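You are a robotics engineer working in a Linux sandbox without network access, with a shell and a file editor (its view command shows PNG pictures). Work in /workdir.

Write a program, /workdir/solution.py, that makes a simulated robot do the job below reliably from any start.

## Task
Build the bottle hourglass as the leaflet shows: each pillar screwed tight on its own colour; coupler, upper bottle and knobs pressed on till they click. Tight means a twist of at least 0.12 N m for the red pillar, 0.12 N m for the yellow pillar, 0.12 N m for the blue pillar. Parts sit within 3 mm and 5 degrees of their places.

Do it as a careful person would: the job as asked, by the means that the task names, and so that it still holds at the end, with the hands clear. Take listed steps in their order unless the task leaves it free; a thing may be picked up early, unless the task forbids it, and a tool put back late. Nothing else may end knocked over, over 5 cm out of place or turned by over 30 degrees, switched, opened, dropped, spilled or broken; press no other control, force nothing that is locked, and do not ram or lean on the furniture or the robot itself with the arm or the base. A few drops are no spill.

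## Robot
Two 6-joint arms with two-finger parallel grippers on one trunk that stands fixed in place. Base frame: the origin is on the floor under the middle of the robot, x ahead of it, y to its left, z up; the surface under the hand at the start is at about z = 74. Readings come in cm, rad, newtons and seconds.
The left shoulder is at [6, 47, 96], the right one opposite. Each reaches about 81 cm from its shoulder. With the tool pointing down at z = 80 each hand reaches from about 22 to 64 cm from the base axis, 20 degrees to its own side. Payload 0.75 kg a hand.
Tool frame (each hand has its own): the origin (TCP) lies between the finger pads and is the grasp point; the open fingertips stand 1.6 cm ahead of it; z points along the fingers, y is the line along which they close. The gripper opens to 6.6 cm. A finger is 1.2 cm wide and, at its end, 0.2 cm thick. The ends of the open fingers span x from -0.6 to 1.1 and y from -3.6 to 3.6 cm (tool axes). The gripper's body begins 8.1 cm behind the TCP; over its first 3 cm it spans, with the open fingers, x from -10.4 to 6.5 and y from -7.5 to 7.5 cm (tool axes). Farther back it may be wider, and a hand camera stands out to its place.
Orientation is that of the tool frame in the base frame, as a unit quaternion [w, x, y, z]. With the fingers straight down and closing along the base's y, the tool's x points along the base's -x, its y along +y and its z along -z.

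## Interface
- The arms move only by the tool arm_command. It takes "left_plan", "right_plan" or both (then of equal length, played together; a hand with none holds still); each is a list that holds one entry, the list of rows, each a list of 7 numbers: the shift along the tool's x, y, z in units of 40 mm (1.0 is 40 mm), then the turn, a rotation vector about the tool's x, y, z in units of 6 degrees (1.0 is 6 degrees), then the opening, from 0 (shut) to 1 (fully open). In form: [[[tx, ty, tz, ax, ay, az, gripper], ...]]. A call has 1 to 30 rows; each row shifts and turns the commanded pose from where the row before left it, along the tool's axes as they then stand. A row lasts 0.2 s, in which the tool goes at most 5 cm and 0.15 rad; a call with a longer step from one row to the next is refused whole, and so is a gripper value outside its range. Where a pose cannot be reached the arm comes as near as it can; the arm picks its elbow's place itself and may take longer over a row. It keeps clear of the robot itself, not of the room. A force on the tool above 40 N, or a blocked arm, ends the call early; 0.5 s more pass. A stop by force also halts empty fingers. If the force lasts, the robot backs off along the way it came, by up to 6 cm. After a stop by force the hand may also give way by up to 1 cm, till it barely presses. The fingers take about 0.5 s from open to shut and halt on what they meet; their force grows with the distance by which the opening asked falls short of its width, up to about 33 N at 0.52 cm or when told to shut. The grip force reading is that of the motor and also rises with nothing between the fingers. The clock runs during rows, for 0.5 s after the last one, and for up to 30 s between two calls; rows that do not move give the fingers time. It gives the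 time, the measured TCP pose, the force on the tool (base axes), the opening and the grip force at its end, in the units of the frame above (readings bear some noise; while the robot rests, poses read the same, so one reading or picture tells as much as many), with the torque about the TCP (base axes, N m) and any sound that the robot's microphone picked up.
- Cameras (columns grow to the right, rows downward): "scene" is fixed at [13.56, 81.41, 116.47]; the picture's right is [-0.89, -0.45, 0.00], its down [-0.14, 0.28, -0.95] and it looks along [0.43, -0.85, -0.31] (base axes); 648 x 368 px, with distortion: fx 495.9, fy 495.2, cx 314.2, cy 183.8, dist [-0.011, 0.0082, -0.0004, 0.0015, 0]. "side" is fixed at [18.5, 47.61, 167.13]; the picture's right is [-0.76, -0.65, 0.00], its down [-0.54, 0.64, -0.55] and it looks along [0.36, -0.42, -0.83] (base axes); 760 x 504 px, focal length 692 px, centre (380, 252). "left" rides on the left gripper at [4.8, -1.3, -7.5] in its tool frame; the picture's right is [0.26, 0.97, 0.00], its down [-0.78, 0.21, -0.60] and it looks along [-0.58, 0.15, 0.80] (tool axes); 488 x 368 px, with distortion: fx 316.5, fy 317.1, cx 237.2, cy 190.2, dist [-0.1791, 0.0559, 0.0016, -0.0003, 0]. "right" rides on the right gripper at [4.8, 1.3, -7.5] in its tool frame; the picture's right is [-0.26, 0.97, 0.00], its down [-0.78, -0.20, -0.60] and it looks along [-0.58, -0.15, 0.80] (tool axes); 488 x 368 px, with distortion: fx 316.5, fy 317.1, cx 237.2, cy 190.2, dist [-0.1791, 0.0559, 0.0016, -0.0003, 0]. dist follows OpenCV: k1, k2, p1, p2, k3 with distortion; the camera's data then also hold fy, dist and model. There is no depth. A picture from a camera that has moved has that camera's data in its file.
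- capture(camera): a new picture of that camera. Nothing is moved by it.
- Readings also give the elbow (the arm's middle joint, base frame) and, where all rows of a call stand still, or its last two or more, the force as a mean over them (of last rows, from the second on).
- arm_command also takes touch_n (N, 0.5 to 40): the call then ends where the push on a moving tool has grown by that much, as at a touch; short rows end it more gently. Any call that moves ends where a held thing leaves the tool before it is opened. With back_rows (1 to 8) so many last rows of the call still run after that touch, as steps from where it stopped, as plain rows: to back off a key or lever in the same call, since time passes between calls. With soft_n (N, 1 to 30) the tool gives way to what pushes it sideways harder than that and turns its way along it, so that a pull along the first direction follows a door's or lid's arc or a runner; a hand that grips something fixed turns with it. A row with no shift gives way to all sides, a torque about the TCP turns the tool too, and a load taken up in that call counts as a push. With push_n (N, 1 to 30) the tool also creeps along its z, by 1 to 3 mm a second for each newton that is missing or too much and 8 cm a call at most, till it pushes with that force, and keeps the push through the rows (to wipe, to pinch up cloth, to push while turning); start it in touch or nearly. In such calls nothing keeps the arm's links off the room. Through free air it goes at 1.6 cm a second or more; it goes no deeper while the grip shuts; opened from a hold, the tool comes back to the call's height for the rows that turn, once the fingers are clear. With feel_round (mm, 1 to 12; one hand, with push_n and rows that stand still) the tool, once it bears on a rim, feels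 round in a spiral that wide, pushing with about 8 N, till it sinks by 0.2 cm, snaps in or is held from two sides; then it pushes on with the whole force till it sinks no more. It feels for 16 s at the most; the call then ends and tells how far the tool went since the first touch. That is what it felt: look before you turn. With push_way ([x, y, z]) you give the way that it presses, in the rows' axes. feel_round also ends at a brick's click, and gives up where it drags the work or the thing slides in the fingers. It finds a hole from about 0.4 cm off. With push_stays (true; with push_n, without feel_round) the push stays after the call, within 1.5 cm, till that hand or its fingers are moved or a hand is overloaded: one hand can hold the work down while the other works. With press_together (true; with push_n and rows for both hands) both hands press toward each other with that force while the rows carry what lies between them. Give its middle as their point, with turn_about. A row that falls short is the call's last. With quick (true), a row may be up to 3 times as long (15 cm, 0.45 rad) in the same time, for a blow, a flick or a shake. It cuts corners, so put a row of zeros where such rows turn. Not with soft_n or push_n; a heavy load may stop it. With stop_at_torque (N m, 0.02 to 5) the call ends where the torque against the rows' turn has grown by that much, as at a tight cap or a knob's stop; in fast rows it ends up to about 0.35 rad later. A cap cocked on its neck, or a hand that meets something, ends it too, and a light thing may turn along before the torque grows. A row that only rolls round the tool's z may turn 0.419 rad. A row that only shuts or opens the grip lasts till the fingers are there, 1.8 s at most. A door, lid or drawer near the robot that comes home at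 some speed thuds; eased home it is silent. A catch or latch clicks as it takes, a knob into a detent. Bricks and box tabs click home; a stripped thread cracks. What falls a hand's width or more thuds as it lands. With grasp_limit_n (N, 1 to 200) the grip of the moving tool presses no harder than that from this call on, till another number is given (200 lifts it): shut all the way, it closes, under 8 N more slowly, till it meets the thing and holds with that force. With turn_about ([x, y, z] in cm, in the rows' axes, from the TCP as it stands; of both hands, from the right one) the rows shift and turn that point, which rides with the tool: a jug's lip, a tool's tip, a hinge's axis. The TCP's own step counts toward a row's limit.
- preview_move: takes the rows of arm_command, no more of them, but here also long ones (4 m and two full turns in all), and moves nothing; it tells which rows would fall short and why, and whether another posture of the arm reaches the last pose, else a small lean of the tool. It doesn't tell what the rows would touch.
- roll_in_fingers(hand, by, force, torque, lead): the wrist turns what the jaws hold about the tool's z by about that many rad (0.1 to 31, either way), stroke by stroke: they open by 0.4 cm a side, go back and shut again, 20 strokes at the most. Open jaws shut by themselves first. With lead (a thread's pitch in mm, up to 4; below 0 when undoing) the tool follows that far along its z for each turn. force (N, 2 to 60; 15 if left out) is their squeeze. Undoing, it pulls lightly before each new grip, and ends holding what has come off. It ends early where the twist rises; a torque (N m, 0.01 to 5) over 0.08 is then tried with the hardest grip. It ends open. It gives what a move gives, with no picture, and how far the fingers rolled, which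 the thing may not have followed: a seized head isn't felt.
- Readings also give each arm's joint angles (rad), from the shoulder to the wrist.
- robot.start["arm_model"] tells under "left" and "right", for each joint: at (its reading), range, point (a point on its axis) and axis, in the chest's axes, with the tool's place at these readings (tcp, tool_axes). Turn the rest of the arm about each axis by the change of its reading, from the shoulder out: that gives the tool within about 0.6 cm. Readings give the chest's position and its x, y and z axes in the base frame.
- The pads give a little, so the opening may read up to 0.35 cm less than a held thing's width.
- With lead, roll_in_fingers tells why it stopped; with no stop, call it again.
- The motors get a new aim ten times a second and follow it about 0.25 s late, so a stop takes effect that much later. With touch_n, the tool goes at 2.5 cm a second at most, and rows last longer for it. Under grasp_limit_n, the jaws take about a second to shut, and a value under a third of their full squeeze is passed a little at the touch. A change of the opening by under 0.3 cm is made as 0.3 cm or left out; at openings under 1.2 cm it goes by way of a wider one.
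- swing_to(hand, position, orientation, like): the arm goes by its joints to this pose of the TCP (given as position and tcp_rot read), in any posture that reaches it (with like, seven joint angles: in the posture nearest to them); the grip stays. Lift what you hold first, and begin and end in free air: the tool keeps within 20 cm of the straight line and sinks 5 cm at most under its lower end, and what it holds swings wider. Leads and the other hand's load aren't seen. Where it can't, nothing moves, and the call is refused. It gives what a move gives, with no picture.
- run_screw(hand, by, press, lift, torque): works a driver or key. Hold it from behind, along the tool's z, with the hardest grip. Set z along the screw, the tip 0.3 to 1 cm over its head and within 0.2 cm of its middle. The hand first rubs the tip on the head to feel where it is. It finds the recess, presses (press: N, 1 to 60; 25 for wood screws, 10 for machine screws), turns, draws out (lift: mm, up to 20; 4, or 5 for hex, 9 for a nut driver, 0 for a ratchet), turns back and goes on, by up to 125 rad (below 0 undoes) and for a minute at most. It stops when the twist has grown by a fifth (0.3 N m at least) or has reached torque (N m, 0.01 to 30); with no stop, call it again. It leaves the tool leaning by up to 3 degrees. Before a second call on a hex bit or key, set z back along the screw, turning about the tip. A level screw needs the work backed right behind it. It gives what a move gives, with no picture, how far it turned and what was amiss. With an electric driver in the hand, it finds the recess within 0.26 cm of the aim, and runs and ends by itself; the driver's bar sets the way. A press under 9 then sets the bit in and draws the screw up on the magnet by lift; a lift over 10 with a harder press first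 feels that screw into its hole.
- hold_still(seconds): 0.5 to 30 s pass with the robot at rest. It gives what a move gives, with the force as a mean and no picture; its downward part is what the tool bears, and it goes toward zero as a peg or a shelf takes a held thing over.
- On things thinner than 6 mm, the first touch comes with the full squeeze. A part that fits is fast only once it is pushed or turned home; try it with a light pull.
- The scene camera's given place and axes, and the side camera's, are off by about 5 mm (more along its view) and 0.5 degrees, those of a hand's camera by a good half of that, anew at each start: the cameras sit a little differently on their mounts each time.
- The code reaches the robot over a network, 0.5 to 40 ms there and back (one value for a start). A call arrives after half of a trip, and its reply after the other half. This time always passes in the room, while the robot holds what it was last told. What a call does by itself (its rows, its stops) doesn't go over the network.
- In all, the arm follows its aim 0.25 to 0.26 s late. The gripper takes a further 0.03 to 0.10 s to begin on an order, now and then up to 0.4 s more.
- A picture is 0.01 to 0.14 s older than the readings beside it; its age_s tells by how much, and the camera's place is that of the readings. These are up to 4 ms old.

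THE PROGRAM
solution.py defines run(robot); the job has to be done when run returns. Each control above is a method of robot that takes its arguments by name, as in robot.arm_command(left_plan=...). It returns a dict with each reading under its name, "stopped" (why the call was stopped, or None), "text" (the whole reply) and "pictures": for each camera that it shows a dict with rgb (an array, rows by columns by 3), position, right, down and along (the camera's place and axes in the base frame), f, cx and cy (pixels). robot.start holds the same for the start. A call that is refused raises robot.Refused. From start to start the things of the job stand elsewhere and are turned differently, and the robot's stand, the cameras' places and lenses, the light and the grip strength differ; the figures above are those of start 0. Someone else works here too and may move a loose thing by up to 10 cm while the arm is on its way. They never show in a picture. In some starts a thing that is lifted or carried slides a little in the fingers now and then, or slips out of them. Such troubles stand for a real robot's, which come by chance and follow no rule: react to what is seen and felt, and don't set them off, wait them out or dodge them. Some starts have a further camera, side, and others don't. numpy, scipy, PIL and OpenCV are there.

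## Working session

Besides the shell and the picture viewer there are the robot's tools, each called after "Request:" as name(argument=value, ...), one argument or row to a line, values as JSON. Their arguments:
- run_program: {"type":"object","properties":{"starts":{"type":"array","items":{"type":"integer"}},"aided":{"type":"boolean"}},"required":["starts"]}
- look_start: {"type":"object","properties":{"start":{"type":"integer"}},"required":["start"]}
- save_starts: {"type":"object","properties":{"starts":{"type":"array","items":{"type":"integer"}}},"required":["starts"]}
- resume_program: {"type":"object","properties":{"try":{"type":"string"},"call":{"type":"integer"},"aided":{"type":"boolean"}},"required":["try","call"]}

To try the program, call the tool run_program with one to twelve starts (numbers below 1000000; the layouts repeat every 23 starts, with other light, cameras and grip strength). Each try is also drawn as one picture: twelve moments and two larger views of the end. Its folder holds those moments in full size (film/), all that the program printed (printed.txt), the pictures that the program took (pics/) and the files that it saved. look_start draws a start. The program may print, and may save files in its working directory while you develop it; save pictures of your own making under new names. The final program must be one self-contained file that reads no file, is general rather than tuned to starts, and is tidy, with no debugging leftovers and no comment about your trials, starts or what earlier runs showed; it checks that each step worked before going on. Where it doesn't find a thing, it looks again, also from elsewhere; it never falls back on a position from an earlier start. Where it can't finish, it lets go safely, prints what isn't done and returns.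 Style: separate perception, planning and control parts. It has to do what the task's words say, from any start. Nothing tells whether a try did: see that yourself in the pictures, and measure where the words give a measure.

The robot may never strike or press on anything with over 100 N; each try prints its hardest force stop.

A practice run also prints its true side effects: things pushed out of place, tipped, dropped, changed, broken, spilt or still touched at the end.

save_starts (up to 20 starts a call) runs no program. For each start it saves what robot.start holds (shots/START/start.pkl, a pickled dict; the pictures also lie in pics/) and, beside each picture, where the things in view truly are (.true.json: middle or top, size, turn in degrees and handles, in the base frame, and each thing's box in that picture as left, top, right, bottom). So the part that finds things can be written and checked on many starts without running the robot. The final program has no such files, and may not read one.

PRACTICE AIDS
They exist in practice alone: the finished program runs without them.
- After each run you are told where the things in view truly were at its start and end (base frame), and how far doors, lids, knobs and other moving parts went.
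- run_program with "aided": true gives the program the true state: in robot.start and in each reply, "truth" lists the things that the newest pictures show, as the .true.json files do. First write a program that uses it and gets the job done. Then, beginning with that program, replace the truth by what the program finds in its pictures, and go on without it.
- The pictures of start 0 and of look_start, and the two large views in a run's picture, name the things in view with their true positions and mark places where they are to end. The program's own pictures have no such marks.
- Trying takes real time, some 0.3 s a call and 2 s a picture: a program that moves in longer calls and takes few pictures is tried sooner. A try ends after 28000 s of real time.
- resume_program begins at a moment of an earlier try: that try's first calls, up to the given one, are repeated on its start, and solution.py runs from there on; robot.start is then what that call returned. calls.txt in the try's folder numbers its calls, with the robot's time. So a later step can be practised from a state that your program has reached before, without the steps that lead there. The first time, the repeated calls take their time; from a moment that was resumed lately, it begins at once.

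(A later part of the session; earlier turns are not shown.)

```bash
cd /workdir && wc -l src/* && ls runs | tail -5
```

```text
    20 src/00_head.py
    97 src/10_geometry.py
   223 src/20_shapes.py
   148 src/25_arm.py
    12 src/28_colours.py
   318 src/30_vision.py
    93 src/35_calibration.py
   171 src/40_survey.py
   223 src/50_planning.py
   232 src/55_parts.py
   276 src/60_hand.py
    77 src/65_rig.py
   204 src/70_looking.py
   416 src/75_steps.py
    16 src/90_run.py
  2526 total
058_start471
058_start472
058_start473
058_start474
058_start476
```

```bash
cd /workdir && cat src/00_head.py src/10_geometry.py src/20_shapes.py src/25_arm.py
```

```text
"""Builds the bottle hourglass of the leaflet with two soft-jointed arms and their hand cameras.

Lengths are in cm and angles in rad. A pose is a 4 x 4 matrix in the base frame. The file has
five parts: geometry, models of the parts and the arms, perception, planning and control; the
steps of the leaflet come last.
"""
import contextlib
import copy
import functools
import itertools
from dataclasses import dataclass, field, replace

import cv2
import numpy as np
from scipy.linalg import block_diag
from scipy.ndimage import minimum_filter, uniform_filter1d
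from scipy.sparse.csgraph import dijkstra
from scipy.spatial import ConvexHull, KDTree
from scipy.spatial.transform import Rotation


# ======================================================================================
# Geometry
# ======================================================================================

UP = np.array([0.0, 0.0, 1.0])
DEG = np.pi / 180


def unit(v):
    v = np.asarray(v, float)
    return v / (np.linalg.norm(v, axis=-1, keepdims=True) + 1e-12)


def turn(rotation_vector):
    return cv2.Rodrigues(np.asarray(rotation_vector, float))[0]


def turn_vector(matrix):
    return Rotation.from_matrix(matrix).as_rotvec()


def about_y(angle):
    c, s = np.cos(angle), np.sin(angle)
    return np.array([[c, 0, s], [0, 1, 0], [-s, 0, c]])


def about_z(angle):
    c, s = np.cos(angle), np.sin(angle)
    return np.array([[c, -s, 0], [s, c, 0], [0, 0, 1]])


def make_pose(position=(0, 0, 0), rotation=np.eye(3)):
    pose = np.eye(4)
    pose[:3, :3], pose[:3, 3] = rotation, position
    return pose


def small_pose(change):
    """The pose of a shift and a rotation vector, six numbers."""
    return make_pose(change[:3], turn(change[3:6]))


def inverse(pose):
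    return make_pose(-pose[:3, :3].T @ pose[:3, 3], pose[:3, :3].T)


def transform(pose, points):
    return np.asarray(points, float) @ pose[:3, :3].T + pose[:3, 3]


def shifted(pose, shift):
    return make_pose(pose[:3, 3] + shift, pose[:3, :3])


def nudged(pose, change):
    """Shifts a pose and turns it about its own origin, both along the outer axes."""
    return make_pose(pose[:3, 3] + change[:3], turn(change[3:6]) @ pose[:3, :3])


def difference(pose, reference):
    """The change that nudges the reference onto the pose."""
    return np.r_[pose[:3, 3] - reference[:3, 3], turn_vector(pose[:3, :3] @ reference[:3, :3].T)]


def turned_about(pose, point, rotation):
    return make_pose(point + rotation @ (pose[:3, 3] - point), rotation @ pose[:3, :3])


def aligning(source, target):
    """The least rotation that takes one unit vector to another."""
    axis = np.cross(source, target)
    if np.linalg.norm(axis) < 1e-6 and source @ target < 0:
        return turn(np.pi * unit(np.cross(source, [0.6, 0.8, 0.1])))
    return turn(unit(axis) * np.arctan2(np.linalg.norm(axis), source @ target))


def heading(vector):
    return np.arctan2(vector[1], vector[0])


def level(angle):
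    return np.array([np.cos(angle), np.sin(angle), 0.0])


def wrapped(angle, period=2 * np.pi):
    return (angle + period / 2) % period - period / 2


def tilt_of(pose):
    return np.arccos(np.clip(pose[2, 2], -1, 1))


def leaning(azimuth, pitch):
    """The turn of a hand that points along an azimuth, pitched down, with its camera below."""
    return about_z(azimuth) @ about_y(np.pi / 2 + pitch)



# ======================================================================================
# Models
# ======================================================================================

LEFT, RIGHT = 1, -1
TABLE = 74.0
TRAY_FLOOR = 74.6
PILLAR_CIRCLE = 5.6
PILLAR_COLOURS = ("red", "yellow", "blue")


def along_polyline(corners, spacing):
    """Points about evenly spread along a chain of corners."""
    corners = np.asarray(corners, float)
    return np.vstack([np.linspace(a, b, int(np.linalg.norm(b - a) / spacing) + 1, endpoint=False)
                      for a, b in zip(corners, corners[1:])] + [corners[-1:]])


def circle(radius, count, centre=(0, 0)):
    angles = np.arange(count) * 2 * np.pi / count
    return np.c_[np.cos(angles), np.sin(angles)] * radius + centre


def rectangle(x0, x1, y0, y1):
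    return np.array([(x0, y0), (x1, y0), (x1, y1), (x0, y1)], float)


def at_height(points, height):
    return np.c_[points, np.full(len(points), height)]


class Outline:
    """The signed distance to polygons in a plane, read from a table."""

    CELL = 0.03

    def __init__(self, *polygons):
        self.low, self.high = polygons[0].min(0) - 1.5, polygons[0].max(0) + 1.5
        mask = np.zeros(((self.high - self.low) / self.CELL + 2).astype(int)[::-1], np.uint8)
        cv2.fillPoly(mask, [np.round((p - self.low) / self.CELL).astype(np.int32) for p in polygons], 1)
        self.table = self.CELL * (cv2.distanceTransform(1 - mask, cv2.DIST_L2, 0)
                                  - cv2.distanceTransform(mask, cv2.DIST_L2, 0))

    def distance(self, u, v):
        near_u, near_v = np.clip(u, self.low[0], self.high[0]), np.clip(v, self.low[1], self.high[1])
        rows, columns = (near_v - self.low[1]) / self.CELL + 0.5, (near_u - self.low[0]) / self.CELL + 0.5
        return self.table[rows.astype(int), columns.astype(int)] + np.hypot(u - near_u, v - near_v)


class Convex:
    """The convex hull of some corners; given a spacing, it bears points on its faces and closer ones on its edges."""

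    def __init__(self, corners, spacing=None):
        self.points = corners = np.asarray(corners, float)
        self.looks, self.clear, self.middle = [self], False, corners.mean(0)
        hull = ConvexHull(corners)
        self.planes = np.unique(hull.equations.round(4), axis=0)
        if spacing:
            shares = np.array([(a, b, 24 - a - b) for a in range(25) for b in range(25 - a)]) / 24
            dense = np.vstack([shares @ corners[face] for face in hull.simplices])
            normals = self.planes[:, :3]
            touching = np.abs(dense @ normals.T + self.planes[:, 3]) < 0.002
            on_edge = np.sum((touching @ (normals @ normals.T < 0.9)) & touching, axis=1) > 0
            for points, gap in ((dense[on_edge], 0.45 * spacing), (dense, 0.8 * spacing)):
                for point in points:
                    if np.linalg.norm(self.points - point, axis=1).min() > gap:
                        self.points = np.vstack([self.points, point])

    def distance(self, points):
        return (points @ self.planes[:, :3].T + self.planes[:, 3]).max(-1)


def box(xs, ys, zs, spacing=None):
    return Convex(list(itertools.product(xs, ys, zs)), spacing)


class Lathe:
    """A turned shape. Its profile lists radius, height and the material from there to the next."""

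    symmetry = 48

    def __init__(self, *profile, showing=()):
        self.profile = np.array([corner[:2] for corner in profile], float)
        self.materials = [corner[2] for corner in profile]
        self.radius, self.height = self.profile.max(0)
        self.middle = UP * self.height / 2
        self.looks, self.clear = [self, *showing], "glass" in self.materials
        self.outline = Outline(np.vstack([self.profile, self.profile[:1], self.profile[:1] * [-1, 1],
                                          self.profile[::-1] * [-1, 1], self.profile[:1] * [-1, 1]]))
        self.points = np.vstack([at_height(circle(r, int(r * 7) + 4), z)
                                 for r, z in along_polyline(self.profile, 1.0)])

    def distance(self, points):
        return self.outline.distance(np.hypot(points[..., 0], points[..., 1]), points[..., 2])


class Plate:
    """A flat shape with round holes, each as radius and centre, and round spots of other materials."""

    def __init__(self, corners, height, material, symmetry=1, holes=(), spots=(), showing=()):
        self.corners, self.height, self.material, self.symmetry = corners, height, material, symmetry
        self.holes, self.spots, self.looks, self.clear = list(holes), list(spots), [self, *showing], False
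        self.radius, self.middle = np.linalg.norm(corners, axis=1).max(), UP * height / 2
        self.outline = Outline(corners, *[circle(r, 24, centre) for r, centre in holes])
        rim = along_polyline(np.vstack([corners, corners[:1]]), 1.0)
        self.points = np.vstack([at_height(rim, 0), at_height(rim, height)])

    def distance(self, points):
        across = self.outline.distance(points[..., 0], points[..., 1])
        return np.maximum(across, np.abs(points[..., 2] - self.height / 2) - self.height / 2)


def tube(outer, inner, height, material, base=0.0):
    return Lathe((inner, base, material), (outer, base, material), (outer, height, material), (inner, height, material))


def flipped(profile):
    """The profile of a turned shape that stands on its head."""
    height = max(z for _, z, _ in profile)
    return [(r, height - z, below[2]) for (r, z, _), below in zip(profile, profile[-1:] + profile[:-1])][::-1]


def pillar_shape(colour):
    return Lathe((0, 0, "brass"), (0.28, 0, "brass"), (0.38, 0.87, "wood"), (0.89, 0.87, "wood"),
                 (0.89, 1.68, "wood"), (0.61, 2.25, "wood"), (0.69, 4.25, colour), (0.7, 6.87, "wood"),
                 (0.72, 10, "wood"), (0.64, 15.05, "wood"), (1.13, 16.03, colour), (1.13, 18.5, "wood"),
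                 (0.8, 19.07, "wood"), (0.8, 19.89, "wood"), (0.38, 19.89, "brass"), (0.38, 22.62, "brass"),
                 (0, 22.7, "brass"))


def yoke_shape():
    half = np.array([(0.94, 1.63), (1.25, 1.43), (2.4, 1.1), (6.2, 1.1), (6.8, 0.55)])
    arm = at_height(np.vstack([half * [1, -1], half[:0:-1]]), 0)
    corners = np.vstack([arm @ about_z(k * 120 * DEG).T for k in range(3)])[:, :2]
    return Plate(corners, 1.0, "wood", 3, [(0.75, (0, 0))] + [(0.43, centre) for centre in PILLAR_SPOTS])


PILLAR_SPOTS = circle(PILLAR_CIRCLE, 3)
FOOT = Plate(circle(7.8, 90), 2.2, "wood", 1, [(0.7, (0, 0))] + [(0.38, centre) for centre in PILLAR_SPOTS],
             [(1.455, centre, colour) for centre, colour in zip(PILLAR_SPOTS, PILLAR_COLOURS)])
PILLARS = {colour: pillar_shape(colour) for colour in PILLAR_COLOURS}
YOKE = yoke_shape()
CUP_PROFILE = [(0, 0, "beech"), (0.59, 0, "beech"), (0.68, 0.12, "beech"), (0.68, 0.92, "cork"), (2.68, 0.92, "cork"),
               (2.68, 2.22, "cork"), (2.28, 2.22, "cork"), (2.28, 1.22, "cork"), (0, 1.22, "cork")]
BOTTLE_PROFILE = [(0, 0, "glass"), (1.95, 0, "glass"), (2.19, 0.25, "glass"), (2.19, 5.16, "glass"), (1.8, 6.1, "glass"),
                  (1.27, 6.8, "glass"), (0.92, 7.25, "glass"), (0.92, 9, "glass"), (0, 9, "glass")]
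LOWER_CUP, UPPER_CUP = Lathe(*CUP_PROFILE), Lathe(*flipped(CUP_PROFILE))
SAND_BOTTLE = Lathe(*BOTTLE_PROFILE, showing=[tube(1.93, 0, 4.18, "sand", 0.6)])
EMPTY_BOTTLE = Lathe(*flipped(BOTTLE_PROFILE), showing=[tube(2.25, 2.19, 5.0, "tape", 4.3)])
COUPLER = Lathe((0, 1.4, "brass"), (0.97, 1.4, "black"), (0.97, 0, "black"), (1.27, 0, "black"), (1.39, 0.12, "black"),
                (1.39, 2.19, "brass"), (1.39, 2.61, "black"), (1.39, 2.88, "black"), (1.27, 3.0, "black"),
                (0.97, 3.0, "black"), (0.97, 1.6, "brass"), (0, 1.6, "brass"))
CAGE = tube(3.5, 0, 23.5, "air")
COLLAR = tube(0.96, 0.48, 0.8, "brass")
KNOB = Lathe((0, 1.2, "hole"), (0.42, 1.2, "hole"), (0.42, 0, "beech"), (0.63, 0, "beech"), (0.77, 0.08, "beech"),
             (1.01, 0.5, "beech"), (1.09, 1.0, "beech"), (1.01, 1.5, "beech"), (0.77, 1.93, "beech"),
             (0.42, 2.21, "beech"), (0, 2.31, "beech"))


@dataclass(eq=False)
class Body:
    """A shape with its pose, as far as it is known."""

    name: str
    shape: object
    pose: np.ndarray = None

    @property
    def middle(self):
        return transform(self.pose, self.shape.middle)


def tray_fittings(pegs, sockets):
    """The floor, back wall, rims, pegs and sockets of a tray, as bodies placed in its frame."""
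    walls = [box((14.5, 15), (-13, 13), (0, 4.2)), box((-15, -14.6), (-13, 13), (0, 1.1)),
             box((-15, 15), (-13, -12.6), (0, 1.1)), box((-15, 15), (12.6, 13), (0, 1.1))]
    stands = [(tube(0.32, 0, 0.6, "grey"), spot) for spot in pegs] + sockets
    return ([Body("tray floor", box((-15, 15), (-13, 13), (0, 0.6), 1.2), np.eye(4))]
            + [Body("tray wall", shape, np.eye(4)) for shape in walls]
            + [Body("stand", shape, make_pose([*spot, 0.6])) for shape, spot in stands])


TRAY = Plate(rectangle(-15, 15, -13, 13), 1.1, "grey", showing=[Plate(rectangle(14.5, 15, -13, 13), 4.2, "grey")])
TRAY_FITTINGS = {
    LEFT: tray_fittings(itertools.product((-12, -6.7), (1, 5.2, 9.4)),
                        [(tube(1.55, 1.05, 2.5, "grey"), (9.3, y)) for y in (-8, 0, 8)]),
    RIGHT: tray_fittings([], [(tube(1.8, 1.0, 1.5, "grey"), (8, -7)), (tube(1.8, 0.75, 0.9, "grey"), (-10, 7.5))])}
PLATFORM = box((-40, 18), (-70, 70), (0, 84))
ROOM = [Body("robot platform", PLATFORM, np.eye(4)), Body("leaflet", box((73.5, 100), (-70, 70), (0, 103)), np.eye(4))]


class Gripper:
    """The hull of a hand in its tool frame: convex pieces, and points on them with their padding."""

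    FINGER = ((1.47, -0.12, 0.85, 0.0, 0.2), (-3.6, -1.9, 1.85, 0.44, 2.25),
              (-5.1, -2.58, 2.7, 0.57, 2.5), (-6.0, -1.85, 1.9, 0.65, 2.3), (-7.5, -1.85, 1.85, 0.0, 2.3))
    CAMERA_MIDDLE, CAMERA_AXES = (5.26, -1.42, -8.14), ((0.26, 0.97, 0), (-0.78, 0.21, -0.6), (-0.58, 0.15, 0.8))

    def __init__(self, side):
        self.side = side
        levels = [np.array([(x, y, z) for x in (x0, x1) for y in (y0, y1)]) for z, x0, x1, y0, y1 in self.FINGER]
        stretches = (np.vstack(levels[:2]), 0.5), (np.vstack(levels[1:4]), 0.8), (np.vstack(levels[3:]), 1.3)
        self.fingers = [(Convex(corners * [1, way, 1], spacing), way)
                        for corners, spacing in stretches for way in (1, -1)]
        camera = box(*[(-0.78, 0.78)] * 3).points @ self.CAMERA_AXES + self.CAMERA_MIDDLE
        stalk = box((1.6, 2), (-1.9, -0.3), (-10, -7.6)).points
        self.housing = [box((-1.65, 1.65), (-7.6, 7.6), (-9.9, -7.5), 1.6),
                        Convex(np.vstack([camera, stalk]) * [1, side, 1], 1.3),
                        box((-10.5, -4), (-2.3, 2.3), (-14.2, -9.2), 1.6),
                        box((-3.8, 2.9), (-3, 3), (-22, -8.7), 3)]
        self.housing_points = np.vstack([shape.points for shape in self.housing])

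    def pieces(self, opening):
        """The convex pieces, each with its place in the tool frame."""
        return ([(shape, np.array([0, way * opening / 2, 0])) for shape, way in self.fingers]
                + [(shape, np.zeros(3)) for shape in self.housing])

    def cloud(self, opening):
        pieces = self.pieces(opening)
        padding = [np.full(len(shape.points), 0.2 * (shape in self.housing)) for shape, _ in pieces]
        return np.vstack([shape.points + place for shape, place in pieces]), np.concatenate(padding)

class ArmModel:
    """Kinematics of one arm, as its motors read it and as it truly stands.

    The true hand differs from the reading by an offset in each joint and a slight lean of the
    shoulder; the camera sits a little off its given place and has a colour cast. These errors are calibrated.
    """

    ERROR_SPREAD = np.r_[np.array([1.2, 0.7, 0.7, 3, 3, 3]) * DEG,
                         [0.15] * 3, [0.3 * DEG] * 3, [0.3] * 3, [0.3 * DEG] * 3]
    ELBOW_STRAIGHT = 0.28
    LINK = box((-4, 4), (-4, 4), (-3, 32))
    cast = np.ones(3, np.float32)

    def __init__(self, name, start):
        model = start["arm_model"][name]
        real = [0, 1, 3, 4, 5, 6]
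        points, at = np.array(model["point"]), np.array(model["at"])
        self.name = name
        self.side = 1 if name == "left" else -1
        self.shoulder = points[1] + start["chest position"]
        self.limits = np.array(model["range"])[real].T
        self.upper = np.linalg.norm(points[3] - points[1])
        self.fore = np.linalg.norm(points[5] - points[3])
        self.hand = np.linalg.norm(model["tcp"] - points[5])
        outward = level(-self.side * at[0])
        self.crank = np.arctan2((points[3] - points[1]) @ outward, points[3][2] - points[1][2]) - at[1]
        self.mount = inverse(self.read_pose(at[real])) @ camera_pose(start["pictures"][name])
        self.errors = np.zeros(18)
        self.gripper = Gripper(self.side)

    def chain(self, q):
        """The joints' axes, the elbow, the wrist and the tool's pose."""
        waist = about_z(-self.side * q[0])
        elbow = self.shoulder + waist @ about_y(q[1] + self.crank)[:, 2] * self.upper
        forearm = waist @ about_y(q[1] + q[2])
        wrist = elbow + forearm[:, 2] * self.fore
        rolled = forearm @ about_z(-self.side * q[3])
        tool = rolled @ about_y(q[4]) @ about_z(-self.side * q[5])
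        axes = np.array([-self.side * UP, waist[:, 1], waist[:, 1], -self.side * forearm[:, 2],
                         rolled[:, 1], -self.side * tool[:, 2]])
        return axes, elbow, wrist, make_pose(wrist + tool[:, 2] * self.hand, tool)

    def read_pose(self, q):
        return self.chain(q)[3]

    def jacobian(self, q):
        axes, elbow, wrist, tool = self.chain(q)
        pivots = np.array([self.shoulder, self.shoulder, elbow, wrist, wrist, wrist])
        return np.c_[np.cross(axes, tool[:3, 3] - pivots), axes].T

    def stand(self, errors):
        return make_pose(self.shoulder) @ small_pose(errors[6:12]) @ make_pose(-self.shoulder)

    def true_pose(self, q, errors=None):
        errors = self.errors if errors is None else errors
        return self.stand(errors) @ self.read_pose(q + errors[:6])

    def true_mount(self, errors=None):
        return self.mount @ small_pose((self.errors if errors is None else errors)[12:])

    def true_camera(self, q, given, errors=None):
        """Where the camera truly is, from the place that comes with its picture."""
        errors = self.errors if errors is None else errors
        return self.true_pose(q, errors) @ inverse(self.read_pose(q)) @ given @ small_pose(errors[12:])

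    def readings_for(self, pose):
        """The two sets of joint readings, elbow up, at which the motors read this pose."""
        reach = pose[:3, 3] - pose[:3, 2] * self.hand - self.shoulder
        span, a, b = np.linalg.norm(reach), self.upper, self.fore
        if not 15 < span < a + b - 0.01:
            return []
        azimuth, slope = heading(reach), np.arctan2(np.hypot(*reach[:2]), reach[2])
        upper = slope - np.arccos((a * a + span * span - b * b) / (2 * a * span)) - self.crank
        fore = slope + np.arccos((b * b + span * span - a * a) / (2 * b * span))
        wrist = (about_z(azimuth) @ about_y(fore)).T @ pose[:3, :3]
        return [np.array([-self.side * azimuth, upper, fore - upper,
                          -self.side * np.arctan2(sign * wrist[1, 2], sign * wrist[0, 2]),
                          sign * np.arccos(np.clip(wrist[2, 2], -1, 1)),
                          -self.side * np.arctan2(sign * wrist[2, 1], -sign * wrist[2, 0])]) for sign in (1, -1)]

    def nearest_reading(self, pose, like):
        return min(self.readings_for(pose), key=lambda q: np.abs(q - like).sum(), default=like)

    def postures(self, pose, spare=1.0):
        """The joint readings at which the true hand has this pose; `spare` scales the margins that they keep."""
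        found = [q - self.errors[:6] for q in self.readings_for(inverse(self.stand(self.errors)) @ pose)]
        return [q for q in found if self.allows(q, spare, pose[0, 3] < 40 and pose[2, 3] < 100)]

    def allows(self, q, spare=1.0, near_platform=True):
        """Whether the robot takes a posture: it minds the joints' limits, and its platform as the motors read it."""
        return (q[2] - self.crank > self.ELBOW_STRAIGHT * spare
                and np.all(q > self.limits[0] + 0.06 * spare) and np.all(q < self.limits[1] - 0.06 * spare)
                and (not near_platform
                     or PLATFORM.distance(transform(self.read_pose(q), self.gripper.housing_points)).min() > spare - 0.6))

    def nearest_posture(self, pose, like, spare=1.0):
        return min(self.postures(pose, spare), key=lambda q: np.abs(q - like).sum(), default=None)

    def trace(self, q, poses, spacing=1.5, spare=1.0):
        """The postures along straight lines from q through poses; None marks where they end or the wrist whips round."""
        start = self.true_pose(q)
        for pose in poses:
            change = difference(pose, start)
            count = int(max(np.linalg.norm(change[:3]), 20 * np.linalg.norm(change[3:])) / spacing) + 1
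            for part in np.arange(1, count + 1) / count:
                last, q = q, self.nearest_posture(nudged(start, change * part), q, spare)
                if q is None or np.abs(q - last).max() > (0.37 - 0.25 * spare) * spacing:
                    yield None
                    return
                yield q
            start = pose

    def line(self, q, poses, spare=1.0):
        found = list(self.trace(q, poses, 1.5, spare))
        return None if found[-1] is None else found

    def strain(self, q):
        """How ill a posture suits fine work: a straight wrist or elbow, or a twisted forearm."""
        return (4 * max(0.0, 0.35 - abs(q[4])) + 2 * max(0.0, 0.55 - q[2] + self.crank)
                + 0.1 * abs(q[3]) + 0.5 * max(0.0, abs(q[3]) - 1.9) + 0.5 * max(0.0, abs(q[4]) - 1.3))

    def links(self, q):
        """The poses of the upper arm, the forearm and the tool, each with z along it."""
        _, elbow, wrist, tool = self.chain(q + self.errors[:6])
        waist = about_z(-self.side * (q[0] + self.errors[0]))
        stand = self.stand(self.errors)
        return (stand @ make_pose(self.shoulder, waist @ about_y(q[1] + self.crank)),
                stand @ make_pose(elbow, waist @ about_y(q[1] + q[2])), stand @ tool)

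    def bodies(self, q, opening):
        upper, forearm, tool = self.links(q)
        return ([Body("finger" if shape not in self.gripper.housing else "hand", shape, tool @ make_pose(place))
                 for shape, place in self.gripper.pieces(opening)]
                + [Body("arm", self.LINK, upper), Body("arm", self.LINK, forearm)])

    def gravity_torques(self, q):
        """The torque of the arm's weight about each joint, N m."""
        axes, elbow, wrist, tool = self.chain(q)
        hand, forearm, upper = 6.0 * tool[:3, 2], 1.3 * (wrist - elbow), 2.0 * (elbow - self.shoulder)
        levers = np.array([hand * 0, hand + forearm + upper, hand + forearm, hand, hand, hand])
        return 0.098 * np.sum(axes * np.cross(levers, -UP), axis=1)


def camera_pose(picture):
    u, _, vt = np.linalg.svd(np.c_[picture["right"], picture["down"], picture["along"]])
    return make_pose(picture["position"], u @ vt)
```

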